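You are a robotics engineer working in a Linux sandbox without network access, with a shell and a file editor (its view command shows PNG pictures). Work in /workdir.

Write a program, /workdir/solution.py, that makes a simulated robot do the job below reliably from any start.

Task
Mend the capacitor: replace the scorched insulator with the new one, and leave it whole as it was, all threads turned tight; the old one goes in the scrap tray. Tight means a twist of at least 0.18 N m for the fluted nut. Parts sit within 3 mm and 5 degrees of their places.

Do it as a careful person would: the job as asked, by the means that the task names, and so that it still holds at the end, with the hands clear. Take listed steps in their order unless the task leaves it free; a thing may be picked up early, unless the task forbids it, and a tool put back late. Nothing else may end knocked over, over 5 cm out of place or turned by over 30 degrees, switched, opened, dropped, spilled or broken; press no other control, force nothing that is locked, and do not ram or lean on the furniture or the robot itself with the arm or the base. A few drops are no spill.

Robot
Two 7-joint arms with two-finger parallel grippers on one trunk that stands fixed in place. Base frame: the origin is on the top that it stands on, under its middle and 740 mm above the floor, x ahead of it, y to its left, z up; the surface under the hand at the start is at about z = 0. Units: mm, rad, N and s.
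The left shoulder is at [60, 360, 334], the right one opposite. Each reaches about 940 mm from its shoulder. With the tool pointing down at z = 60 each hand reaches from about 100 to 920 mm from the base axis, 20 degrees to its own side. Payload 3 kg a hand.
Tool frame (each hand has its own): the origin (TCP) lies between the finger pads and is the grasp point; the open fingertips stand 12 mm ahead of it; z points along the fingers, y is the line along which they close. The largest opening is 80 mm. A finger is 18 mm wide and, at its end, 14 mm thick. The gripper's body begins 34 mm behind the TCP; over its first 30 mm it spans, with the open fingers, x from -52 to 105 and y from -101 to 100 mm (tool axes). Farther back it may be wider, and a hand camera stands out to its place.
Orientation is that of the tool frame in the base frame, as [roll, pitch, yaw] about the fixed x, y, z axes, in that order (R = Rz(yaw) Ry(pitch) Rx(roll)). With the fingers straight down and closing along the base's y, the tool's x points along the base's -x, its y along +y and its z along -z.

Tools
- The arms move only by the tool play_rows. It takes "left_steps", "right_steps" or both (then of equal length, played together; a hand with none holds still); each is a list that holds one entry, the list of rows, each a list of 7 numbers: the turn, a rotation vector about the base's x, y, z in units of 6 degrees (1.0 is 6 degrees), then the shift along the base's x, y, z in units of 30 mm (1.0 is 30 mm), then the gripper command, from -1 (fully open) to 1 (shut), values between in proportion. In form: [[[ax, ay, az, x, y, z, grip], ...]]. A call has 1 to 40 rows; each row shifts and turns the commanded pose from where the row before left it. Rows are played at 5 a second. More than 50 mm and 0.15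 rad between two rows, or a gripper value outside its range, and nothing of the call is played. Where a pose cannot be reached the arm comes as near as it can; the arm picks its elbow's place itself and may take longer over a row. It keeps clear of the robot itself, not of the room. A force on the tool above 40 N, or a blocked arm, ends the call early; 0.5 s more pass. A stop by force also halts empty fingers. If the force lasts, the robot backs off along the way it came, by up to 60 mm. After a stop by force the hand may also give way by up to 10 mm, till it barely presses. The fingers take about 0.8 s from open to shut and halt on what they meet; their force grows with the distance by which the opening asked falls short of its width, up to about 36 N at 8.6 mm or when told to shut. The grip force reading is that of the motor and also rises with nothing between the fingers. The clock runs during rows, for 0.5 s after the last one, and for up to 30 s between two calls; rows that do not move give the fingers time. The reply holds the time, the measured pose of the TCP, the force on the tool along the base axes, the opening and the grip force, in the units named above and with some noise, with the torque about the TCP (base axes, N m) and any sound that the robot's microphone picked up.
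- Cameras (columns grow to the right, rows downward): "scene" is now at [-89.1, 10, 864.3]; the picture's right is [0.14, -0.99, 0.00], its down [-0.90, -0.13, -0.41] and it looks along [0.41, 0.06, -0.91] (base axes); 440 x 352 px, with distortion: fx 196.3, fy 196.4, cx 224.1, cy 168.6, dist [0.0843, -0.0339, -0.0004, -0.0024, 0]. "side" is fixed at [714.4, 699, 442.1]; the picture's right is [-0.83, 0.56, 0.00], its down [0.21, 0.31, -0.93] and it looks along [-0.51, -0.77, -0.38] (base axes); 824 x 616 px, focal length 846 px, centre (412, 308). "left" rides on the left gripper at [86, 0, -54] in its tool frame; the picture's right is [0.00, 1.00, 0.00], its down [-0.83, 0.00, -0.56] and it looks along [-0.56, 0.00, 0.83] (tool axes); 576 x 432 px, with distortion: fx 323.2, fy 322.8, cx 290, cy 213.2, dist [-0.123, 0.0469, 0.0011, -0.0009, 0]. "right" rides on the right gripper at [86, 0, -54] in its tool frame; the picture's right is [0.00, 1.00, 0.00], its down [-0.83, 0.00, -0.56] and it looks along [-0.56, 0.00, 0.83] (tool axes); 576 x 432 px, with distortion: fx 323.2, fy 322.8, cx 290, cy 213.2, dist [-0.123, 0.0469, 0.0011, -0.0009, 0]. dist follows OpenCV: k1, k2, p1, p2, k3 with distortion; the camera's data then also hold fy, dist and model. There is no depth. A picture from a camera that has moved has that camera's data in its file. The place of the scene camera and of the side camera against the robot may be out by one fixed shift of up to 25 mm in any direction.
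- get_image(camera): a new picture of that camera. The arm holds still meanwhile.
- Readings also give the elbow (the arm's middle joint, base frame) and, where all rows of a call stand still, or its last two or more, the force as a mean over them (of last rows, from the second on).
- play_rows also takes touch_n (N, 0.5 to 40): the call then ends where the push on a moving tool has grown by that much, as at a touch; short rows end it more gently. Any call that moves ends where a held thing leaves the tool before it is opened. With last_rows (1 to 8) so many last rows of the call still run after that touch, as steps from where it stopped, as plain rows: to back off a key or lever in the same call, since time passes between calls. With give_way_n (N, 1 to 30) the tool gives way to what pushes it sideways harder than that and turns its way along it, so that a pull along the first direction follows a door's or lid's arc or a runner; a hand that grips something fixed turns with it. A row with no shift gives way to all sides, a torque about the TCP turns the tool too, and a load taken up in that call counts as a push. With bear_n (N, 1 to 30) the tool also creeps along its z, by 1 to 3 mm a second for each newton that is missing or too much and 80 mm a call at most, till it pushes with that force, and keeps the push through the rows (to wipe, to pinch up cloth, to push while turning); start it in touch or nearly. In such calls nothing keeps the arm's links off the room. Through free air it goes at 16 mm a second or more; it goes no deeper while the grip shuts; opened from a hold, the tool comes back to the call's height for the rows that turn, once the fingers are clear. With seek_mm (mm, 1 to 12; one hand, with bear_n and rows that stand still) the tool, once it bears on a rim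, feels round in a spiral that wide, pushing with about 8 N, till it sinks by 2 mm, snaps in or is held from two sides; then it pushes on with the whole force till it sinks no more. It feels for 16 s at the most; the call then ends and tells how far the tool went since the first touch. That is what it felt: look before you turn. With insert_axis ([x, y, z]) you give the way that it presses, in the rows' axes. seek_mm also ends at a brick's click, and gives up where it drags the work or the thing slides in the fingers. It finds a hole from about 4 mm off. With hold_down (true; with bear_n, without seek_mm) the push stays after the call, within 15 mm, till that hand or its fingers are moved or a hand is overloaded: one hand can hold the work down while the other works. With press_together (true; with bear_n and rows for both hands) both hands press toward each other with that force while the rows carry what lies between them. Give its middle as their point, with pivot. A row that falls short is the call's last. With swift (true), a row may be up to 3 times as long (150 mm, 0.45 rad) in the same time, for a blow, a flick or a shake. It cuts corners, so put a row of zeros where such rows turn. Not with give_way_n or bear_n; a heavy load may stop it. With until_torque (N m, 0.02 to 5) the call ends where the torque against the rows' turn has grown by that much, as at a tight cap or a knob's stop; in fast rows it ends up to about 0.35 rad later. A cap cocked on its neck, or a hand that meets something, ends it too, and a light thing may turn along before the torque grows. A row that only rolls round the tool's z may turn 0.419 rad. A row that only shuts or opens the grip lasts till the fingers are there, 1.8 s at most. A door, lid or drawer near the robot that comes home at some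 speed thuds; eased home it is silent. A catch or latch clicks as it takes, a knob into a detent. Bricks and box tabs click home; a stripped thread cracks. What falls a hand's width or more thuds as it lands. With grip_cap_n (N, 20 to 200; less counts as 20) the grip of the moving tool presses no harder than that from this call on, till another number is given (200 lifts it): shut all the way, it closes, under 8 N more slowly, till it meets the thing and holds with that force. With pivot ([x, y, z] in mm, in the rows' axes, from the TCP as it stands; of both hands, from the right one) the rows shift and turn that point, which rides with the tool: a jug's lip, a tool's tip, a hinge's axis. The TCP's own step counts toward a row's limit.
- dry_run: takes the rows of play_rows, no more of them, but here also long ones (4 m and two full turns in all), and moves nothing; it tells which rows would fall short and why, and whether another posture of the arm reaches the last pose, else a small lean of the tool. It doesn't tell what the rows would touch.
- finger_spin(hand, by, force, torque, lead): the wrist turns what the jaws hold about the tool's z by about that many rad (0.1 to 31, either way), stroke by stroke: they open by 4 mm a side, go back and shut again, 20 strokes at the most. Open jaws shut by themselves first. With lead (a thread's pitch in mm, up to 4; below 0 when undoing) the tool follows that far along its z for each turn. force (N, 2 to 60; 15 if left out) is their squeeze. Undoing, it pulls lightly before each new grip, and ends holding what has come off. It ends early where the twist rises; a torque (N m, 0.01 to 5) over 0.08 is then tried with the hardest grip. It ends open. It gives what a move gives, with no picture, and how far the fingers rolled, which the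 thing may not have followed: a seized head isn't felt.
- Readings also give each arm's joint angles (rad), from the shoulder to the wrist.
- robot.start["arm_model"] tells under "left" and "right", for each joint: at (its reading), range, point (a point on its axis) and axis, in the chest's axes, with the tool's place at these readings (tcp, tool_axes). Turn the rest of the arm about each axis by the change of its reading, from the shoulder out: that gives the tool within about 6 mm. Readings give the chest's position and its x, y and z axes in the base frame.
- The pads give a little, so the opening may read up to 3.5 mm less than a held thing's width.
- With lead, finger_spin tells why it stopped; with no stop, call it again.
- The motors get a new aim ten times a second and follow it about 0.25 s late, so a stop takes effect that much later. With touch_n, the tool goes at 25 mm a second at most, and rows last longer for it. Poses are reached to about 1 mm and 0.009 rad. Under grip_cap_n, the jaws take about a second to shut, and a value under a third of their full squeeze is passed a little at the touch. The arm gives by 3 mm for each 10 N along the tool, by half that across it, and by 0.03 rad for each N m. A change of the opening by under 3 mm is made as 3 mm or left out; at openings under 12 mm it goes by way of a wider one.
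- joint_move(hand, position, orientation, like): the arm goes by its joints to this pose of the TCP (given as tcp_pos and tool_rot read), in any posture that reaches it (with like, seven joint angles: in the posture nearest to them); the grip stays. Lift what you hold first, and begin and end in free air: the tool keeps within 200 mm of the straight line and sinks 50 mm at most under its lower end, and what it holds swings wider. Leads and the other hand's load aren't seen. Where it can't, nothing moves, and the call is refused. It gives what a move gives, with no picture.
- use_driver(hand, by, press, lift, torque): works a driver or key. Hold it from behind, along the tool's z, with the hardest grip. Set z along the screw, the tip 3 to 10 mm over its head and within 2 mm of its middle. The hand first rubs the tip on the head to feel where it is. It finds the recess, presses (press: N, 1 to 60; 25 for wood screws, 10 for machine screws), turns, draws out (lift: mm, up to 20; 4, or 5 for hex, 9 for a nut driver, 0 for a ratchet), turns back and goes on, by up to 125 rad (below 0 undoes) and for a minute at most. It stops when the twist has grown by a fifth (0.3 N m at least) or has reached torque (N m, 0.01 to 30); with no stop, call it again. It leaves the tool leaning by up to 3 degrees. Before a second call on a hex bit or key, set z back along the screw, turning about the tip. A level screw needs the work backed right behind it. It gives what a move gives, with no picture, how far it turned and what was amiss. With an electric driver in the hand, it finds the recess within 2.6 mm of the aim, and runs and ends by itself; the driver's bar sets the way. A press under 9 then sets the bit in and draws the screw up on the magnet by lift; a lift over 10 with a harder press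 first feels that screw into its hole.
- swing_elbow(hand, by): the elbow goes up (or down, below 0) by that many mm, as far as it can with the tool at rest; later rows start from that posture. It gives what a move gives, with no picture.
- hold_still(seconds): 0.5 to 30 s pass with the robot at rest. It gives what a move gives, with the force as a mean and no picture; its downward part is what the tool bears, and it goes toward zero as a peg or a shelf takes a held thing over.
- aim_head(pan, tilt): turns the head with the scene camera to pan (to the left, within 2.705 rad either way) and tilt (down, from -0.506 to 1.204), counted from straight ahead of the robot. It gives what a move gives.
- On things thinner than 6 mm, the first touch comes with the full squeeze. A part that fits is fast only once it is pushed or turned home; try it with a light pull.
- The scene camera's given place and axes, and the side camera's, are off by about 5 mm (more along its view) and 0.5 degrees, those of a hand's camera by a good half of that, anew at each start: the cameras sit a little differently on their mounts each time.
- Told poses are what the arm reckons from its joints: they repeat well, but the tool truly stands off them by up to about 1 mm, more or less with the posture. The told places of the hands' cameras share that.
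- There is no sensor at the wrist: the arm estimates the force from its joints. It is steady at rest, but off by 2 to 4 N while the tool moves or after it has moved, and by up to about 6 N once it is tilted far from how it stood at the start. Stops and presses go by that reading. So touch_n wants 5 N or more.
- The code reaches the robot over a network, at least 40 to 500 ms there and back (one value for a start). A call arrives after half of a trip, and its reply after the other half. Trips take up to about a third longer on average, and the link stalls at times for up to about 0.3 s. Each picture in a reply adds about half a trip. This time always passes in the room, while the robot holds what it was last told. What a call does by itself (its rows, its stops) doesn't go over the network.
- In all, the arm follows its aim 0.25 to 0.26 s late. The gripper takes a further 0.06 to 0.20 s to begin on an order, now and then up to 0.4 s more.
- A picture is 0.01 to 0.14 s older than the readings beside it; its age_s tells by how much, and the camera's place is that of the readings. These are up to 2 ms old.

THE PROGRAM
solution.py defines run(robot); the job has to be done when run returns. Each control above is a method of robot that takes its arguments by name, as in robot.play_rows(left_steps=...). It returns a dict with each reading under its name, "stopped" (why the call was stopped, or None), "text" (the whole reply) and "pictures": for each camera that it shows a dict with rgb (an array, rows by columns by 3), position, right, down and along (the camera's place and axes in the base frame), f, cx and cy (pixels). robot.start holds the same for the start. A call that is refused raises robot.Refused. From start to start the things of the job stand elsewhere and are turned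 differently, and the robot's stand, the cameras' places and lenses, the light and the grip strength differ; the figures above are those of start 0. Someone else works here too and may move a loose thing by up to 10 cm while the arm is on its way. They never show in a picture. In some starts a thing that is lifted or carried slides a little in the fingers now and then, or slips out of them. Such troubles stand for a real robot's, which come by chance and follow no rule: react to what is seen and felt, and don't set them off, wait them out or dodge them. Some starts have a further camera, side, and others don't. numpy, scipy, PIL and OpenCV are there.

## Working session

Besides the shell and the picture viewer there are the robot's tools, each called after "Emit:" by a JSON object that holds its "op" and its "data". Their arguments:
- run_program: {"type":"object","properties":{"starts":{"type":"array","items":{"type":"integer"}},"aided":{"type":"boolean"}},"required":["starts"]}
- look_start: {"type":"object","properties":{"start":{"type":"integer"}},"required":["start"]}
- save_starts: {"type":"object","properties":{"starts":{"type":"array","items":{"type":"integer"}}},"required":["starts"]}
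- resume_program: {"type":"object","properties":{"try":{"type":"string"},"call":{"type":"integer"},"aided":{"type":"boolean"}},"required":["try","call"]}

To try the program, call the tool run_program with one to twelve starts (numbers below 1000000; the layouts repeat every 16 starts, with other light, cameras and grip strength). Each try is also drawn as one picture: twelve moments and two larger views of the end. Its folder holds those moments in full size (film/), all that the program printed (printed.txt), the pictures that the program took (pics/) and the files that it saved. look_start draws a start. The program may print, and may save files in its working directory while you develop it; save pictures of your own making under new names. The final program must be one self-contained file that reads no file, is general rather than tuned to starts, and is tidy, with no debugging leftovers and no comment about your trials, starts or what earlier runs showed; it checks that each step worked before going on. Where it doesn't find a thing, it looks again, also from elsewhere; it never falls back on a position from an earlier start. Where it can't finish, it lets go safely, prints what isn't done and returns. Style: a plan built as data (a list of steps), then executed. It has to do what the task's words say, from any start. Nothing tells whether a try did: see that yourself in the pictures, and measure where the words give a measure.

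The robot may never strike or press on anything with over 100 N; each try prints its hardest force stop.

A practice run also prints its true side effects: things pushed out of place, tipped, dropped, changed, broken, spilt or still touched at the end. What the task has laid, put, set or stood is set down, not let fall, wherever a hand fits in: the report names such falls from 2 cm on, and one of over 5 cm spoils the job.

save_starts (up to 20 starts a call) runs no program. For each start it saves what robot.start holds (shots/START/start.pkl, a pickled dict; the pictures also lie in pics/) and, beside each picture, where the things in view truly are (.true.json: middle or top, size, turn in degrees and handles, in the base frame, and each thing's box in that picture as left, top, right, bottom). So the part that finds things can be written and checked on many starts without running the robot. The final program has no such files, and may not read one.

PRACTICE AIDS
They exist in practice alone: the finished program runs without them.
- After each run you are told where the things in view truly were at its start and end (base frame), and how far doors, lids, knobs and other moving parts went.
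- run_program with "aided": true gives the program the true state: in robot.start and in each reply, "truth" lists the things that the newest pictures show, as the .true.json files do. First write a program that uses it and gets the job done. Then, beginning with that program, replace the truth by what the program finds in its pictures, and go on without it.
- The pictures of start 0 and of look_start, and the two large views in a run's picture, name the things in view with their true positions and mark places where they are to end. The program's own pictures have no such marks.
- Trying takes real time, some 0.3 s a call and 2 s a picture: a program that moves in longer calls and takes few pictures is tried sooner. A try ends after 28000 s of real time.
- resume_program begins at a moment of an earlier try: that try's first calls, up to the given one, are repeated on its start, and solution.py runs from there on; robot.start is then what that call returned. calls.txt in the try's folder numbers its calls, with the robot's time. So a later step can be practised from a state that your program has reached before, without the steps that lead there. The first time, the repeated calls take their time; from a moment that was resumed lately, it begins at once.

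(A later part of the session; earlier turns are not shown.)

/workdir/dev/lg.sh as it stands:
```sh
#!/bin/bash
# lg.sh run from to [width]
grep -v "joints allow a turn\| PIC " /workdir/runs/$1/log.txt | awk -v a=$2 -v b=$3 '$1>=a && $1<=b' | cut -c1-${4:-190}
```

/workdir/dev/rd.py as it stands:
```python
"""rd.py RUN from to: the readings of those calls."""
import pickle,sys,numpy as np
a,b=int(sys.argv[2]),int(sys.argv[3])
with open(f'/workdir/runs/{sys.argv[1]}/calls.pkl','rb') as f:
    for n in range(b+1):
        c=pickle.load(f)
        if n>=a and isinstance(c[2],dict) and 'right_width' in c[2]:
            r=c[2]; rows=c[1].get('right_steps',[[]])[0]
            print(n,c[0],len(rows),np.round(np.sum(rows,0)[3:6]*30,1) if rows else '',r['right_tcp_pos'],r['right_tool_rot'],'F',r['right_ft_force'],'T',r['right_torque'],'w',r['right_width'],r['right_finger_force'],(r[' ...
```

Emit:
{"op": "run_program", "data": {"starts": [10,11,12,15,4,5,13,14,1,9], "aided": true}}

```text
start 10: the program ran to its end; ended at 1104 s after 720 calls; force stops 0; side effects: none; picture: runs/027_start10/film.png
truly, at the start (base frame, mm): capacitor chassis middle [225.0, 221.0, 46.0], turned -90.0 degrees; new insulator middle [125.0, -9.0, 25.0], turned -82.0 degrees; terminal plate middle [225.0, 221.0, 72.0], turned -90.0 degrees; clamp bridge middle [225.0, 221.0, 64.0], turned -90.0 degrees; fluted nut middle [225.0, 271.0, 76.0], turned -90.0 degrees; fluted nut middle [224.0, 171.0, 76.0], turned -90.0 degrees; scorched insulator middle [225.0, 221.0, 50.0], turned -90.0 degrees; scrap top [386.0, 3.0, 4.0], turned -95.0 degrees; leaflet middle [569.0, 211.0, 133.0], turned -92.0 degrees; scrap tray middle [386.0, 3.0, 18.0], turned -95.0 degrees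; spares carton middle [650.0, 750.0, 85.0], turned -93.0 degrees; plate rest middle [240.0, 500.0, 11.0], turned -90.0 degrees
truly, at the end (base frame, mm): capacitor chassis middle [227.0, 218.0, 46.0], turned -77.0 degrees; new insulator middle [227.0, 217.0, 50.0], turned -77.0 degrees; terminal plate middle [227.0, 218.0, 72.0], turned -77.0 degrees; clamp bridge middle [227.0, 218.0, 64.0], turned -77.0 degrees; fluted nut middle [215.0, 266.0, 76.0], turned -144.0 degrees; fluted nut middle [239.0, 169.0, 76.0], turned -82.0 degrees; scorched insulator middle [389.0, 3.0, 7.0], turned -94.0 degrees; scrap top [389.0, 3.0, 4.0], turned -95.0 degrees; insulator rest middle [125.0, -9.0, 11.0], turned -82.0 degrees; scrap tray middle [389.0, 3.0, 18.0], turned -95.0 degrees; leaflet middle [569.0, 211.0, 133.0], turned -92.0 degrees
screw tight second nut: the right arm was stopped: out of reach
screw tight second nut: the right arm was stopped: out of reach
put back capacitor: the capacitor is not where it was let go
The capacitor is mended and the scorched insulator lies in the scrap tray.
calls 720 clock 1104 real 1588

start 11: the program ran to its end; ended at 1143 s after 697 calls; force stops 1, the hardest at 40 N; side effects: none; picture: runs/027_start11/film.png
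truly, at the start (base frame, mm): capacitor chassis middle [233.0, 265.0, 46.0], turned -109.0 degrees; stand-off middle [250.0, 312.0, 28.0], turned -109.0 degrees; stand-off middle [217.0, 218.0, 28.0], turned -109.0 degrees; new insulator middle [155.0, -14.0, 25.0], turned -87.0 degrees; terminal plate middle [233.0, 265.0, 72.0], turned -109.0 degrees; clamp bridge middle [233.0, 265.0, 64.0], turned -109.0 degrees; fluted nut middle [250.0, 312.0, 76.0], turned -109.0 degrees; fluted nut middle [217.0, 218.0, 76.0], turned -109.0 degrees; scorched insulator middle [233.0, 265.0, 50.0], turned -109.0 degrees; scrap top [299.0, -68.0, 4.0], turned -107.0 degrees; leaflet middle [577.0, 166.0, 133.0], turned -80.0 degrees; plate rest middle [240.0, 500.0, 11.0], turned -90.0 degrees
truly, at the end (base frame, mm): capacitor chassis middle [251.0, 264.0, 46.0], turned -111.0 degrees; stand-off middle [269.0, 311.0, 28.0], turned -111.0 degrees; stand-off middle [234.0, 217.0, 28.0], turned -111.0 degrees; new insulator middle [251.0, 265.0, 50.0], turned 70.0 degrees; terminal plate middle [252.0, 264.0, 72.0], turned -111.0 degrees; clamp bridge middle [251.0, 264.0, 64.0], turned -111.0 degrees; fluted nut middle [269.0, 311.0, 76.0], turned -41.0 degrees; fluted nut middle [234.0, 217.0, 76.0], turned -39.0 degrees; scorched insulator middle [299.0, -68.0, 7.0], turned -109.0 degrees; scrap top [300.0, -68.0, 4.0], turned -108.0 degrees; insulator rest middle [154.0, -14.0, 11.0], turned -87.0 degrees; leaflet middle [577.0, 166.0, 133.0], turned -80.0 degrees; plate rest middle [240.0, 500.0, 11.0], turned -90.0 degrees; scrap tray middle [300.0, -68.0, 18.0], turned -108.0 degrees
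take off first nut: the right arm was stopped: stopped in row 7 (right hand): the force on the tool passed its limit at 40 N (the readings are from after the stop); the commanded pose is now the measured one
put on clamp bridge: the clamp bridge slipped out of the fingers
The capacitor is mended and the scorched insulator lies in the scrap tray.
calls 697 clock 1143 real 1698

start 12: the program ran to its end; ended at 1259 s after 676 calls; force stops 1, the hardest at 40 N; side effects: none; picture: runs/027_start12/film.png
truly, at the start (base frame, mm): capacitor chassis middle [218.0, 224.0, 46.0], turned -102.0 degrees; stand-off middle [229.0, 273.0, 28.0], turned -102.0 degrees; stand-off middle [207.0, 175.0, 28.0], turned -102.0 degrees; new insulator middle [253.0, -39.0, 25.0], turned -84.0 degrees; terminal plate middle [218.0, 224.0, 72.0], turned -102.0 degrees; clamp bridge middle [218.0, 224.0, 64.0], turned -102.0 degrees; fluted nut middle [229.0, 273.0, 76.0], turned -102.0 degrees; fluted nut middle [207.0, 175.0, 76.0], turned -102.0 degrees; scorched insulator middle [218.0, 224.0, 50.0], turned -102.0 degrees; scrap top [370.0, -70.0, 4.0], turned -90.0 degrees; leaflet middle [567.0, 106.0, 133.0], turned -81.0 degrees; scrap tray middle [370.0, -70.0, 18.0], turned -90.0 degrees; spares carton middle [650.0, 700.0, 85.0], turned -93.0 degrees; insulator rest middle [253.0, -39.0, 11.0], turned -84.0 degrees; plate rest middle [240.0, 450.0, 11.0], turned -90.0 degrees
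truly, at the end (base frame, mm): capacitor chassis middle [222.0, 220.0, 46.0], turned -99.0 degrees; stand-off middle [230.0, 269.0, 28.0], turned -99.0 degrees; stand-off middle [214.0, 171.0, 28.0], turned -99.0 degrees; new insulator middle [221.0, 221.0, 50.0], turned 81.0 degrees; terminal plate middle [221.0, 220.0, 72.0], turned -99.0 degrees; clamp bridge middle [222.0, 221.0, 64.0], turned -99.0 degrees; fluted nut middle [229.0, 269.0, 76.0], turned -66.0 degrees; fluted nut middle [214.0, 170.0, 76.0], turned -13.0 degrees; scorched insulator middle [370.0, -72.0, 7.0], turned -91.0 degrees; scrap top [371.0, -70.0, 4.0], turned -90.0 degrees; insulator rest middle [253.0, -39.0, 11.0], turned -84.0 degrees; plate rest middle [240.0, 450.0, 11.0], turned -90.0 degrees; leaflet middle [567.0, 106.0, 133.0], turned -81.0 degrees; scrap tray middle [371.0, -70.0, 18.0], turned -90.0 degrees
The capacitor is mended and the scorched insulator lies in the scrap tray.
calls 676 clock 1259 real 1775

start 15: the program ran to its end; ended at 1127 s after 683 calls; force stops 0; side effects: none; picture: runs/027_start15/film.png
truly, at the start (base frame, mm): capacitor chassis middle [121.0, 203.0, 46.0], turned -158.0 degrees; stand-off middle [167.0, 222.0, 28.0], turned -158.0 degrees; stand-off middle [75.0, 184.0, 28.0], turned -158.0 degrees; new insulator middle [174.0, -77.0, 25.0], turned -79.0 degrees; terminal plate middle [121.0, 203.0, 72.0], turned -158.0 degrees; clamp bridge middle [121.0, 203.0, 64.0], turned -158.0 degrees; fluted nut middle [167.0, 222.0, 76.0], turned -158.0 degrees; fluted nut middle [75.0, 184.0, 76.0], turned -158.0 degrees; scorched insulator middle [121.0, 203.0, 50.0], turned -158.0 degrees; scrap top [325.0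, -104.0, 4.0], turned -103.0 degrees; leaflet middle [511.0, 267.0, 133.0], turned -87.0 degrees; spares carton middle [600.0, 700.0, 85.0], turned -93.0 degrees; plate rest middle [190.0, 450.0, 11.0], turned -90.0 degrees; scrap tray middle [325.0, -104.0, 18.0], turned -103.0 degrees
truly, at the end (base frame, mm): capacitor chassis middle [123.0, 200.0, 46.0], turned -156.0 degrees; stand-off middle [168.0, 220.0, 28.0], turned -156.0 degrees; stand-off middle [77.0, 179.0, 28.0], turned -156.0 degrees; new insulator middle [124.0, 200.0, 50.0], turned -156.0 degrees; terminal plate middle [123.0, 200.0, 72.0], turned -156.0 degrees; clamp bridge middle [124.0, 200.0, 64.0], turned 24.0 degrees; fluted nut middle [168.0, 220.0, 76.0], turned 139.0 degrees; fluted nut middle [77.0, 179.0, 76.0], turned -123.0 degrees; scorched insulator middle [327.0, -102.0, 7.0], turned 77.0 degrees; scrap top [327.0, -104.0, 4.0], turned -103.0 degrees; insulator rest middle [174.0, -77.0, 11.0], turned -79.0 degrees; plate rest middle [190.0, 450.0, 11.0], turned -90.0 degrees
The capacitor is mended and the scorched insulator lies in the scrap tray.
calls 683 clock 1126 real 1697

start 4: the program ran to its end; ended at 964 s after 650 calls; force stops 0; side effects: none; picture: runs/027_start4/film.png
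truly, at the start (base frame, mm): capacitor chassis middle [276.0, 180.0, 46.0], turned -72.0 degrees; stand-off middle [260.0, 228.0, 28.0], turned -72.0 degrees; stand-off middle [291.0, 133.0, 28.0], turned -72.0 degrees; new insulator middle [243.0, -64.0, 25.0], turned -107.0 degrees; terminal plate middle [276.0, 180.0, 72.0], turned -72.0 degrees; clamp bridge middle [276.0, 180.0, 64.0], turned -72.0 degrees; fluted nut middle [260.0, 228.0, 76.0], turned -72.0 degrees; fluted nut middle [291.0, 133.0, 76.0], turned -72.0 degrees; scorched insulator middle [276.0, 180.0, 50.0], turned -72.0 degrees; scrap top [430.0, -145.0, 4.0], turned -82.0 degrees; leaflet middle [545.0, 242.0, 133.0], turned -79.0 degrees; scrap tray middle [430.0, -145.0, 18.0], turned -82.0 degrees; spares carton middle [650.0, 650.0, 85.0], turned -93.0 degrees; plate rest middle [240.0, 400.0, 11.0], turned -90.0 degrees; insulator rest middle [243.0, -64.0, 11.0], turned -107.0 degrees
truly, at the end (base frame, mm): capacitor chassis middle [275.0, 179.0, 46.0], turned -73.0 degrees; stand-off middle [260.0, 226.0, 28.0], turned -73.0 degrees; stand-off middle [290.0, 131.0, 28.0], turned -73.0 degrees; new insulator middle [275.0, 179.0, 50.0], turned -73.0 degrees; terminal plate middle [274.0, 179.0, 72.0], turned -73.0 degrees; clamp bridge middle [276.0, 179.0, 64.0], turned -73.0 degrees; fluted nut middle [260.0, 226.0, 76.0], turned -151.0 degrees; fluted nut middle [290.0, 131.0, 76.0], turned -56.0 degrees; scorched insulator middle [432.0, -145.0, 7.0], turned -80.0 degrees; scrap top [432.0, -144.0, 4.0], turned -81.0 degrees; leaflet middle [545.0, 242.0, 133.0], turned -79.0 degrees; insulator rest middle [243.0, -65.0, 11.0], turned -107.0 degrees; plate rest middle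 [240.0, 400.0, 11.0], turned -90.0 degrees
The capacitor is mended and the scorched insulator lies in the scrap tray.
calls 650 clock 964 real 1467

start 5: the program ran to its end; ended at 1064 s after 744 calls; force stops 0; side effects: none; picture: runs/027_start5/film.png
truly, at the start (base frame, mm): capacitor chassis middle [191.0, 123.0, 46.0], turned -88.0 degrees; stand-off middle [189.0, 173.0, 28.0], turned -88.0 degrees; stand-off middle [192.0, 73.0, 28.0], turned -88.0 degrees; lower plate middle [191.0, 123.0, 45.0], turned -88.0 degrees; new insulator middle [250.0, -95.0, 25.0], turned -102.0 degrees; terminal plate middle [191.0, 123.0, 72.0], turned -88.0 degrees; clamp bridge middle [191.0, 123.0, 64.0], turned -88.0 degrees; fluted nut middle [189.0, 173.0, 76.0], turned -88.0 degrees; fluted nut middle [192.0, 73.0, 76.0], turned -88.0 degrees; scorched insulator middle [191.0, 123.0, 50.0], turned -88.0 degrees; scrap top [475.0, -114.0, 4.0], turned -93.0 degrees; leaflet middle [447.0, 254.0, 133.0], turned -88.0 degrees; spares carton middle [650.0, 650.0, 85.0], turned -93.0 degrees; scrap tray middle [475.0, -114.0, 18.0], turned -93.0 degrees
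truly, at the end (base frame, mm): capacitor chassis middle [191.0, 122.0, 46.0], turned -88.0 degrees; stand-off middle [189.0, 172.0, 28.0], turned -89.0 degrees; stand-off middle [192.0, 72.0, 28.0], turned -89.0 degrees; lower plate middle [191.0, 122.0, 45.0], turned -89.0 degrees; new insulator middle [191.0, 122.0, 50.0], turned -89.0 degrees; terminal plate middle [190.0, 122.0, 72.0], turned -88.0 degrees; clamp bridge middle [191.0, 122.0, 64.0], turned -88.0 degrees; fluted nut middle [189.0, 172.0, 76.0], turned 22.0 degrees; fluted nut middle [192.0, 72.0, 76.0], turned -111.0 degrees; scorched insulator middle [477.0, -115.0, 7.0], turned -93.0 degrees; scrap top [478.0, -114.0, 4.0], turned -93.0 degrees; insulator rest middle [250.0, -95.0, 11.0], turned -102.0 degrees; leaflet middle [447.0, 254.0, 133.0], turned -88.0 degrees
take off second nut: the second nut slipped out of the fingers
take off terminal plate: the terminal plate slipped out of the fingers
The capacitor is mended and the scorched insulator lies in the scrap tray.
calls 744 clock 1064 real 1579

start 13: the program ran to its end; ended at 914 s after 642 calls; force stops 0; side effects: none; picture: runs/027_start13/film.png
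truly, at the start (base frame, mm): capacitor chassis middle [300.0, 152.0, 46.0], turned -109.0 degrees; stand-off middle [316.0, 199.0, 28.0], turned -109.0 degrees; stand-off middle [283.0, 105.0, 28.0], turned -109.0 degrees; new insulator middle [235.0, -82.0, 25.0], turned -90.0 degrees; terminal plate middle [300.0, 152.0, 72.0], turned -109.0 degrees; clamp bridge middle [300.0, 152.0, 64.0], turned -109.0 degrees; fluted nut middle [316.0, 199.0, 76.0], turned -109.0 degrees; fluted nut middle [283.0, 105.0, 76.0], turned -109.0 degrees; scorched insulator middle [300.0, 152.0, 50.0], turned -109.0 degrees; scrap top [383.0, -166.0, 4.0], turned -104.0 degrees; leaflet middle [578.0, 207.0, 133.0], turned -95.0 degrees; spares carton middle [650.0, 650.0, 85.0], turned -93.0 degrees; scrap tray middle [383.0, -166.0, 18.0], turned -104.0 degrees; plate rest middle [240.0, 400.0, 11.0], turned -90.0 degrees
truly, at the end (base frame, mm): capacitor chassis middle [300.0, 151.0, 46.0], turned -109.0 degrees; stand-off middle [316.0, 198.0, 28.0], turned -109.0 degrees; stand-off middle [283.0, 104.0, 28.0], turned -109.0 degrees; new insulator middle [300.0, 152.0, 50.0], turned 70.0 degrees; terminal plate middle [300.0, 151.0, 72.0], turned -110.0 degrees; clamp bridge middle [299.0, 152.0, 64.0], turned -110.0 degrees; fluted nut middle [316.0, 198.0, 76.0], turned 35.0 degrees; fluted nut middle [283.0, 104.0, 76.0], turned 174.0 degrees; scorched insulator middle [381.0, -165.0, 7.0], turned -105.0 degrees; scrap top [382.0, -166.0, 4.0], turned -105.0 degrees; insulator rest middle [235.0, -82.0, 11.0], turned -90.0 degrees; leaflet middle [578.0, 207.0, 133.0], turned -95.0 degrees; plate rest middle [240.0, 400.0, 11.0], turned -90.0 degrees; scrap tray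 middle [382.0, -166.0, 18.0], turned -105.0 degrees
The capacitor is mended and the scorched insulator lies in the scrap tray.
calls 642 clock 914 real 1374

start 14: the program ran to its end; ended at 1058 s after 671 calls; force stops 0; side effects: none; picture: runs/027_start14/film.png
truly, at the start (base frame, mm): capacitor chassis middle [280.0, 273.0, 46.0], turned -148.0 degrees; stand-off middle [323.0, 299.0, 28.0], turned -148.0 degrees; stand-off middle [238.0, 247.0, 28.0], turned -148.0 degrees; lower plate middle [280.0, 273.0, 45.0], turned -148.0 degrees; new insulator middle [228.0, -48.0, 25.0], turned -86.0 degrees; terminal plate middle [280.0, 273.0, 72.0], turned -148.0 degrees; clamp bridge middle [280.0, 273.0, 64.0], turned -148.0 degrees; fluted nut middle [323.0, 299.0, 76.0], turned -148.0 degrees; fluted nut middle [238.0, 247.0, 76.0], turned -148.0 degrees; scorched insulator middle [280.0, 273.0, 50.0], turned -148.0 degrees; scrap top [374.0, -69.0, 4.0], turned -89.0 degrees; scrap tray middle [374.0, -69.0, 18.0], turned -89.0 degrees; leaflet middle [562.0, 250.0, 133.0], turned -92.0 degrees; insulator rest middle [228.0, -48.0, 11.0], turned -86.0 degrees; plate rest middle [240.0, 500.0, 11.0], turned -90.0 degrees; spares carton middle [650.0, 750.0, 85.0], turned -93.0 degrees
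truly, at the end (base frame, mm): capacitor chassis middle [284.0, 272.0, 46.0], turned -149.0 degrees; stand-off middle [326.0, 298.0, 28.0], turned -149.0 degrees; stand-off middle [241.0, 246.0, 28.0], turned -149.0 degrees; lower plate middle [284.0, 272.0, 45.0], turned -149.0 degrees; new insulator middle [284.0, 273.0, 50.0], turned 31.0 degrees; terminal plate middle [283.0, 272.0, 72.0], turned -149.0 degrees; clamp bridge middle [284.0, 273.0, 64.0], turned -149.0 degrees; fluted nut middle [326.0, 298.0, 76.0], turned -71.0 degrees; fluted nut middle [241.0, 246.0, 76.0], turned -95.0 degrees; scorched insulator middle [374.0, -71.0, 7.0], turned -89.0 degrees; scrap top [374.0, -69.0, 4.0], turned -88.0 degrees; leaflet middle [562.0, 250.0, 133.0], turned -92.0 degrees; plate rest middle [240.0, 500.0, 11.0], turned -90.0 degrees; insulator rest middle [228.0, -48.0, 11.0], turned -86.0 degrees
The capacitor is mended and the scorched insulator lies in the scrap tray.
calls 671 clock 1058 real 1564

start 1: the program ran to its end; ended at 1145 s after 667 calls; force stops 0; side effects: none; picture: runs/027_start1/film.png
truly, at the start (base frame, mm): capacitor chassis middle [161.0, 142.0, 46.0], turned -156.0 degrees; stand-off middle [207.0, 162.0, 28.0], turned -156.0 degrees; stand-off middle [116.0, 121.0, 28.0], turned -156.0 degrees; new insulator middle [238.0, -97.0, 25.0], turned -111.0 degrees; terminal plate middle [161.0, 142.0, 72.0], turned -156.0 degrees; clamp bridge middle [161.0, 142.0, 64.0], turned -156.0 degrees; fluted nut middle [207.0, 162.0, 76.0], turned -156.0 degrees; fluted nut middle [116.0, 121.0, 76.0], turned -156.0 degrees; scorched insulator middle [161.0, 142.0, 50.0], turned -156.0 degrees; scrap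 top [400.0, -182.0, 4.0], turned -93.0 degrees; leaflet middle [584.0, 117.0, 133.0], turned -92.0 degrees; spares carton middle [650.0, 600.0, 85.0], turned -93.0 degrees; scrap tray middle [400.0, -182.0, 18.0], turned -93.0 degrees; plate rest middle [240.0, 350.0, 11.0], turned -90.0 degrees; insulator rest middle [238.0, -97.0, 11.0], turned -111.0 degrees
truly, at the end (base frame, mm): capacitor chassis middle [162.0, 140.0, 46.0], turned -155.0 degrees; stand-off middle [207.0, 161.0, 28.0], turned -155.0 degrees; stand-off middle [116.0, 120.0, 28.0], turned -155.0 degrees; new insulator middle [162.0, 141.0, 50.0], turned -155.0 degrees; terminal plate middle [162.0, 141.0, 72.0], turned -156.0 degrees; clamp bridge middle [162.0, 141.0, 64.0], turned -156.0 degrees; fluted nut middle [207.0, 161.0, 76.0], turned 178.0 degrees; fluted nut middle [116.0, 120.0, 76.0], turned -101.0 degrees; scorched insulator middle [402.0, -187.0, 7.0], turned 86.0 degrees; scrap top [402.0, -183.0, 4.0], turned -94.0 degrees; plate rest middle [240.0, 350.0, 11.0], turned -90.0 degrees; insulator rest middle [238.0, -97.0, 11.0], turned -111.0 degrees
The capacitor is mended and the scorched insulator lies in the scrap tray.
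calls 667 clock 1145 real 1680

start 9: the program ran to its end; ended at 1161 s after 703 calls; force stops 0; side effects: none; picture: runs/027_start9/film.png
truly, at the start (base frame, mm): capacitor chassis middle [148.0, 126.0, 46.0], turned -75.0 degrees; stand-off middle [136.0, 175.0, 28.0], turned -75.0 degrees; stand-off middle [161.0, 78.0, 28.0], turned -75.0 degrees; new insulator middle [251.0, -116.0, 25.0], turned -92.0 degrees; terminal plate middle [148.0, 126.0, 72.0], turned -75.0 degrees; clamp bridge middle [148.0, 126.0, 64.0], turned -75.0 degrees; fluted nut middle [136.0, 175.0, 76.0], turned -75.0 degrees; fluted nut middle [161.0, 78.0, 76.0], turned -75.0 degrees; scorched insulator middle [148.0, 126.0, 50.0], turned -75.0 degrees; scrap top [396.0, -150.0, 4.0], turned -105.0 degrees; leaflet middle [551.0, 228.0, 133.0], turned -92.0 degrees; scrap tray middle [396.0, -150.0, 18.0], turned -105.0 degrees; insulator rest middle [251.0, -116.0, 11.0], turned -92.0 degrees; plate rest middle [240.0, 400.0, 11.0], turned -90.0 degrees
truly, at the end (base frame, mm): capacitor chassis middle [148.0, 107.0, 46.0], turned -76.0 degrees; stand-off middle [136.0, 156.0, 28.0], turned -76.0 degrees; stand-off middle [161.0, 59.0, 28.0], turned -76.0 degrees; new insulator middle [149.0, 107.0, 50.0], turned -76.0 degrees; terminal plate middle [149.0, 108.0, 72.0], turned -76.0 degrees; clamp bridge middle [149.0, 108.0, 64.0], turned -76.0 degrees; fluted nut middle [136.0, 156.0, 76.0], turned -155.0 degrees; fluted nut middle [161.0, 59.0, 76.0], turned -77.0 degrees; scorched insulator middle [395.0, -151.0, 7.0], turned -105.0 degrees; scrap top [395.0, -151.0, 4.0], turned -105.0 degrees; insulator rest middle [251.0, -116.0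, 11.0], turned -92.0 degrees
The capacitor is mended and the scorched insulator lies in the scrap tray.
calls 703 clock 1161 real 1666
```

```bash
cd /workdir; for s in 10 11 12 5; do echo == $s; grep -n "SETBACK\|PLAY_ROWS\|UNEXPECTED\|LOST TRUTH\|REFUSED\|NOTE" runs/027_start$s/log.txt | grep -v "joints allow" | cut -c1-260; done
```

```text
== 10
578: 626  950.9  NOTE ["right hand out of reach, approached as far as the arm can: row 13 (row 13: the arm would meet the robot's body; short by 0.0 mm and 0.105 rad)"]
579: 626  950.9  SETBACK the right arm was stopped: out of reach
598: 647  977.6  NOTE ["right hand out of reach, approached as far as the arm can: row 13 (row 13: the arm would meet the robot's body; short by 0.0 mm and 0.105 rad)"]
599: 647  977.6  SETBACK the right arm was stopped: out of reach
655: 714 1097.6  UNEXPECTED fluted nut [215.0, 266.0, 76.0] yaw -144.0 tilt 0 was [261. 161.  76.]
656: 714 1097.6  UNEXPECTED fluted nut [239.0, 169.0, 76.0] yaw -82.0 tilt 0 was [215. 266.  76.]
658: 714 1097.6  SETBACK the capacitor is not where it was let go
== 11
142: 153  242.2   SETBACK the right arm was stopped: stopped in row 7 (right hand): the force on the tool passed its limit at 40 N (the readings are from after the stop); the commanded pose is now the measured one
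406: 421  643.1   SETBACK the clamp bridge slipped out of the fingers
410: 426  649.2   REFUSED joint_move it found no way there; nothing moved
413: 427  649.2   LOST TRUTH clamp bridge []
418: 432  657.4   LOST TRUTH clamp bridge []
423: 437  663.7   LOST TRUTH clamp bridge []
447: 456  692.6   UNEXPECTED clamp bridge [341.0, 206.0, 141.0] yaw -111.0 tilt 180 was [ 80. 172.  30.]
452: 460  696.0  UNEXPECTED clamp bridge [253.0, 268.0, 109.0] yaw -111.0 tilt 180 was [341. 206. 141.]
457: 464  721.5  NOTE ["right hand out of reach, approached as far as the arm can: row 3 (row 3: the arm would meet the robot's body; short by 0.0 mm and 0.0 rad)", 'the right tool went since the first touch: [-2.3, -3.5, -0.2]']
463: 468  726.0 UNEXPECTED clamp bridge [250.0, 264.0, 64.0] yaw -111.0 tilt 180 was [253. 268. 109.]
== 12
== 5
180: 211  310.2   SETBACK the second nut slipped out of the fingers
187: 217  316.8   UNEXPECTED fluted nut [58.0, 139.0, 7.0] yaw -19.0 tilt 0 was [189. 173. 110.]
188: 217  316.8   LOST TRUTH second nut [([58.0, 139.0, 7.0], -19.0, 0), ([164.0, -55.0, 7.0], -87.0, 0)]
198: 229  326.8   REFUSED joint_move it found no way there; nothing moved
201: 230  326.8   LOST TRUTH second nut [([58.0, 139.0, 7.0], -19.0, 0), ([164.0, -55.0, 7.0], -87.0, 0)]
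206: 235  333.2   LOST TRUTH second nut [([58.0, 139.0, 7.0], -19.0, 0), ([164.0, -55.0, 7.0], -87.0, 0)]
220: 249  347.2  REFUSED joint_move it found no way there; nothing moved
238: 265  362.8   REFUSED joint_move it found no way there; nothing moved
299: 325  442.0   SETBACK the terminal plate slipped out of the fingers
306: 331  446.7   LOST TRUTH terminal plate [([354.0, -118.0, 19.0], -97.0, 0)]
311: 336  453.1   LOST TRUTH terminal plate [([354.0, -118.0, 19.0], -97.0, 0)]
316: 341  462.6   LOST TRUTH terminal plate [([354.0, -118.0, 19.0], -97.0, 0)]
518: 517  668.5   REFUSED joint_move it found no way there; nothing moved
601: 623  861.5   REFUSED joint_move it found no way there; nothing moved
619: 638  877.9   REFUSED joint_move it found no way there; nothing moved
```

```bash
cd /workdir; bash dev/lg.sh 027_start10 600 720 200 | grep -v "settle\|feel(" | head -70; python3 dev/rd.py 027_start10 698 712 | cut -c1-170
```

```text
 602  908.1  stroke(second nut,3.98,-0.42,press=1.00) -> None z 89.7 w 24.6 e [0.4 0.1 0.7 -0.005 0.002 0.006] F [3.6, 0.8, 2.6]
 608  919.0  stroke(second nut,3.98,-0.42,press=1.00) -> None z 89.4 w 24.6 e [-0.1 0.5 1.2 0.003 0.002 -0.000] F [0.8, -1.1, 5.3]
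 610  920.5  measure_lift(second nut) -> None 0.82[244.6 260.3 75.0 1.732] 0.79[253.0 211.2 0.3 1.727] lift 5.65 TRUE d=[-0.4  0.3] dz=0 dyaw=0 tilt=0
 615  930.9  stroke(second nut,3.98,-0.42,press=1.00) -> None z 87.5 w 24.3 e [-0.3 -0.0 0.3 -0.002 -0.002 0.002] F [1.1, 1.1, 1.3]
 620  940.6  stroke(second nut,3.98,-0.42,press=0.00) -> None z 86.5 w 24.6 e [-0.3 -0.0 -0.8 0.002 -0.002 0.001] F [0.6, 0.2, -0.6]
 622  941.6  measure_lift(second nut) -> None 0.83[253.0 211.0 0.1 1.734] 0.72[244.9 260.3 73.2 1.734] lift 4.08 TRUE d=[-0.1  0.3] dz=0 dyaw=0 tilt=0
 626  950.9  NOTE ["right hand out of reach, approached as far as the arm can: row 13 (row 13: the arm would meet the robot's body; short by 0.0 mm and 0.105 rad)"]
 626  950.9  SETBACK the right arm was stopped: out of reach
 626  950.9 recover()
 628  953.5 approach(second nut,<bound method Handling.turning_grasps of <<run_path>.Job object at 0x7fd3d674f620>>)
 629  953.5  choose(arr(321, 6),arr(321,),grip the second nut) -> [244.9 260.3 87.2 0.184] cheapest 19
 633  958.7  JOINT_MOVE {} [] [245.0, 260.3, 182.0] 36.2 [1.265, 0.466, 0.017, 1.82, -0.014, 0.855, 1.105]
 633  958.7  travel([244.9 260.3 182.2 0.184]) -> None at [245.0 260.3 182.0 0.185 -0.002 -0.002] q [1.26, 0.47, 0.02, 1.82, -0.01, 0.86, 1.1]
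 634  958.7  recognise(capacitor,(view)) -> True 0.82[252.4 210.9 -0.0 1.731] TRUE d=[-0.6 -0.1] dz=-0 dyaw=0 tilt=0
 637  963.5  recognise(capacitor,(view)) -> True 0.81[252.5 210.8 0.3 1.733] TRUE d=[-0.5 -0.2] dz=0 dyaw=0 tilt=0
 642  968.6 stroke_range(second nut) -> (-0.42,3.98) 
 642  968.6 run_down(second nut,-0.42,3.98)
 643  968.6  measure_lift(second nut) -> None 0.90[252.9 211.1 0.6 1.735] 0.86[244.7 260.4 72.5 1.735] lift 2.90 TRUE d=[-0.3  0.4] dz=1 dyaw=0 tilt=0
 647  977.6  NOTE ["right hand out of reach, approached as far as the arm can: row 13 (row 13: the arm would meet the robot's body; short by 0.0 mm and 0.105 rad)"]
 647  977.6  SETBACK the right arm was stopped: out of reach
 647  977.6 recover()
 649  980.2 approach(second nut,<bound method Handling.turning_grasps of <<run_path>.Job object at 0x7fd3d674f620>>)
 650  980.2  choose(arr(321, 6),arr(321,),grip the second nut) -> [244.7 260.4 86.5 0.185] cheapest 19
 653  983.5  travel([244.7 260.4 181.5 0.185]) -> None at [245.0 260.7 181.3 0.184 -0.000 -0.004] q [1.27, 0.47, 0.01, 1.82, -0.0, 0.86, 1.1]
 654  983.5  recognise(capacitor,(view)) -> True 0.77[252.1 211.2 0.0 1.733] TRUE d=[-0.9  0.2] dz=0 dyaw=0 tilt=0
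 657  988.4  recognise(capacitor,(view)) -> True 0.80[252.7 210.9 0.3 1.736] TRUE d=[-0.3 -0.1] dz=0 dyaw=0 tilt=0
 663  994.2 stroke_range(second nut) -> (-0.41,3.99) 
 663  994.2 run_down(second nut,-0.41,3.99)
 664  994.2  measure_lift(second nut) -> None 0.89[253.1 211.3 0.4 1.737] 0.80[244.8 260.6 71.4 1.737] lift 1.99 TRUE d=[-0.2  0.6] dz=0 dyaw=0 tilt=0
 668 1003.2  stroke(second nut,3.99,-0.02,press=0.00) -> None z 83.2 w 24.6 e [-0.8 -0.4 -1.4 -0.007 -0.002 -0.006] F [-1.3, -4.5, 1.6]
 672 1012.4  stroke(second nut,3.99,-0.02,press=0.00) -> None z 82.6 w 24.3 e [-1.2 -0.3 -1.2 -0.008 -0.000 -0.004] F [-0.1, -1.9, 0.5]
 674 1013.5  measure_lift(second nut) -> None 0.88[252.7 210.9 0.4 1.734] 0.81[244.5 260.2 69.9 1.734] lift 0.45 TRUE d=[-0.5  0.2] dz=-0 dyaw=0 tilt=0
 678 1026.8 FINGER_SPIN {'hand': 'right', 'by': 2.0, 'force': 30, 'torque': 0.3, 'lead': 1.25} ['fingers rolled: 2.007', 'strokes: 2'] [244.6, 260.0, 83.2] 38.7 [0.902, 0.689, 0.407, 1.819, -0.387, 0.
 679 1026.8 measure_lift(second nut) -> None 0.84[252.7 210.8 0.2 1.735] 0.75[244.6 260.2 69.8 1.735] lift 0.55 TRUE d=[-0.4  0.2] dz=1 dyaw=0 tilt=0
 682 1045.8 FINGER_SPIN {'hand': 'right', 'by': 2.0, 'force': 30, 'torque': 0.3, 'lead': 1.25} ['fingers rolled: 1.414', 'strokes: 3', 'stopped: the twist at the wrist rose to the torque asked for'] [
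 683 1045.8 measure_lift(second nut) -> None 0.89[252.5 210.9 0.2 1.734] 0.62[244.4 260.3 69.5 1.734] lift 0.26 TRUE d=[-0.6  0.3] dz=0 dyaw=0 tilt=0
 687 1051.7 stroke(second nut,3.99,3.59) -> None z 83.0 w 24.6 e [-0.1 0.1 -0.4 0.005 -0.000 -0.002] F [1.0, 1.3, 0.8]
 690 1066.6 FINGER_SPIN {'hand': 'right', 'by': 2.0, 'force': 30, 'torque': 0.3, 'lead': 1.25} ['fingers rolled: 0.017', 'strokes: 2', 'stopped: the twist at the wrist rose to the torque asked for'] [
 691 1066.6 measure_lift(second nut) -> None 0.84[253.2 211.3 0.5 1.725] 0.79[245.7 260.4 69.8 1.733] lift 0.17 TRUE d=[0.7 0.4] dz=1 dyaw=0 tilt=0
 691 1066.6 ===== put back capacitor real 1547 cpu 44
 691 1066.6 shift_capacitor([223.3 223.1 -1.5 -1.582])
 691 1066.6  approach(capacitor,<function Job.shift_capacitor.<locals>.grasps_for_both_ends at 0x7fd3d5a437e0>)
 692 1066.6   choose(arr(321, 6),arr(321,),grip the capacitor) -> [253.8 211.0 85.0 1.733] cheapest 0
 698 1077.3   JOINT_MOVE {} [] [253.6, 211.1, 179.8] 30.4 [1.281, 0.353, -0.04, 2.009, 0.021, 0.78, -0.504]
 698 1077.3   travel([253.8 211.0 180.0 1.733]) -> None at [253.6 211.1 179.8 1.735 -0.000 0.002] q [1.28, 0.35, -0.04, 2.01, 0.02, 0.78, -0.5]
 699 1077.3   recognise(capacitor,(view)) -> True 0.80[252.2 210.8 0.1 1.733] TRUE d=[-0.8 -0.2] dz=0 dyaw=0 tilt=0
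 702 1082.2   recognise(capacitor,(view)) -> True 0.89[252.4 210.8 0.2 1.732] TRUE d=[-0.6 -0.2] dz=0 dyaw=0 tilt=0
 706 1088.4  take_up(capacitor) -> None hold [-0.4 0.0 -84.1 0.001] w 13.4 f 36.4
 710 1093.9  choose(arr(4000, 6),arr(4000,),look from) -> [226.3 183.8 170.0 1.559] cheapest 2
 713 1097.6  travel([226.3 183.8 170.0 1.559]) -> None at [226.3 183.5 168.8 1.564 0.004 -0.004] q [1.31, 0.29, -0.04, 2.15, 0.01, 0.71, -0.3]
 714 1097.6  UNEXPECTED fluted nut [215.0, 266.0, 76.0] yaw -144.0 tilt 0 was [261. 161.  76.]
 714 1097.6  UNEXPECTED fluted nut [239.0, 169.0, 76.0] yaw -82.0 tilt 0 was [215. 266.  76.]
 714 1097.6  recognise(capacitor,(view)) -> True 0.86[226.2 217.1 -0.3 1.804] 0.46[239.5 160.4 -0.5 1.798] TRUE d=[-0.8 -0.9] dz=-0 dyaw=0 tilt=0
 714 1097.6  SETBACK the capacitor is not where it was let go
 714 1097.6 recover()
 714 1097.6 ===== inspect capacitor real 1584 cpu 45
 715 1097.6 choose(arr(4000, 6),arr(4000,),look from) -> [234.2 183.1 170.0 1.804] cheapest 0
 717 1100.5 travel([234.2 183.1 170.0 1.804]) -> None at [234.2 183.1 169.1 1.803 0.002 -0.001] q [1.26, 0.29, 0.0, 2.14, -0.0, 0.71, -0.54]
 718 1100.5 recognise(capacitor,(view)) -> True 0.78[226.2 217.1 0.2 1.805] TRUE d=[-0.8 -0.9] dz=0 dyaw=0 tilt=0
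 718 1100.5 in_place(new insulator,view) -> True 0.98[226.6 217.2 48.2 1.798] seat [226.2 217.1 48.2 1.805]TRUE d=[-0.8  0.1] dz=1 dyaw=0 tilt=0
 718 1100.5 in_place(terminal plate,view) -> True 0.49[226.1 218.3 53.2 1.796] seat [226.2 217.1 53.2 1.805]TRUE d=[-0.8 -0.9] dz=0 dyaw=0 tilt=0
 718 1100.5 in_place(clamp bridge,view) -> True 0.81[226.4 218.3 59.2 1.799] seat [226.2 217.1 59.2 1.805]TRUE d=[-0.8 -0.9] dz=0 dyaw=0 tilt=0
 718 1100.5 in_place(first nut,view) -> True 0.66[238.4 169.2 69.2 1.805] seat [237.8 168.4 69.2 1.805]TRUE d=[-1.2 -0.6] dz=0 dyaw=0 tilt=0
 718 1100.5 in_place(second nut,view) -> True 0.48[214.8 266.6 69.2 1.805] seat [214.5 265.7 69.2 1.805]TRUE d=[-0.5 -0.3] dz=0 dyaw=0 tilt=0
 718 1100.5 ===== withdraw real 1586 cpu 45
 720 1103.6 travel([234.2 183.1 330.0 1.804]) -> None at [234.3 182.6 329.9 1.803 0.002 -0.001] q [1.23, 0.07, 0.03, 1.99, -0.0, 1.09, -0.54]
 720 1103.6 END real 1588
698 joint_move 0  [253.6, 211.1, 179.8] [3.14, 0.0, -1.407] F [1.0, 1.1, -2.1] T [-0.1, -0.08, -0.11] w 30.4 0.1  q6 0.78
700 play_rows 3 [-1.6 -0.2  0. ] [252.2, 210.9, 180.0] [3.14, -0.002, -1.409] F [1.0, 0.8, -1.1] T [-0.04, -0.1, -0.09] w 30.4 0.0  q6 0.78
701 play_rows 12 [  0.   0. -55.] [252.6, 210.9, 124.7] [3.14, -0.002, -1.409] F [1.4, 1.3, 0.1] T [-0.12, -0.07, -0.04] w 30.4 0.1  q6 0.67
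703 play_rows 1 [0.2 0.  0. ] [252.5, 210.9, 124.8] [3.14, -0.002, -1.409] F [1.4, 1.3, 0.2] T [-0.13, -0.08, -0.04] w 30.4 0.1  q6 0.67
704 play_rows 7 [  0.   0. -34.] [252.4, 211.3, 90.7] [3.14, -0.002, -1.409] F [1.0, 0.9, -0.4] T [-0.09, -0.13, 0.11] w 30.4 0.1  q6 0.61
705 play_rows 4 [ 0.  0. -6.] [252.5, 211.3, 84.4] [3.14, -0.002, -1.409] F [0.2, 0.4, -0.1] T [-0.03, -0.12, 0.17] w 30.4 0.0  q6 0.59
706 play_rows 1 [0. 0. 0.] [253.1, 211.3, 84.3] [-3.141, 0.0, -1.41] F [3.1, 2.1, -0.2] T [-0.26, -0.1, 0.13] w 13.4 36.4  q6 0.59
707 play_rows 12 [-29.1  11.9   4. ] [226.4, 219.5, 84.6] [-3.138, -0.007, -1.581] F [8.7, -3.3, -6.5] T [-0.09, -0.19, 0.05] w 13.4 36.0  q6 0.60
708 play_rows 2 [ 3.1 -3.2 -3.6] [226.4, 219.5, 84.6] [-3.138, -0.004, -1.578] F [1.9, 1.3, -0.5] T [-0.07, -0.1, 0.03] w 13.4 36.2  q6 0.60
709 play_rows 1 [0. 0. 0.] [226.3, 219.5, 84.6] [-3.138, -0.004, -1.578] F [0.7, 0.9, -0.6] T [-0.02, -0.18, 0.01] w 28.5 0.1  q6 0.60
712 play_rows 4 [ 0.   0.  34.1] [226.3, 219.2, 118.9] [-3.138, -0.004, -1.578] F [2.1, 2.1, -0.1] T [-0.12, 0.09, 0.19] w 28.5 0.0  q6 0.66
```

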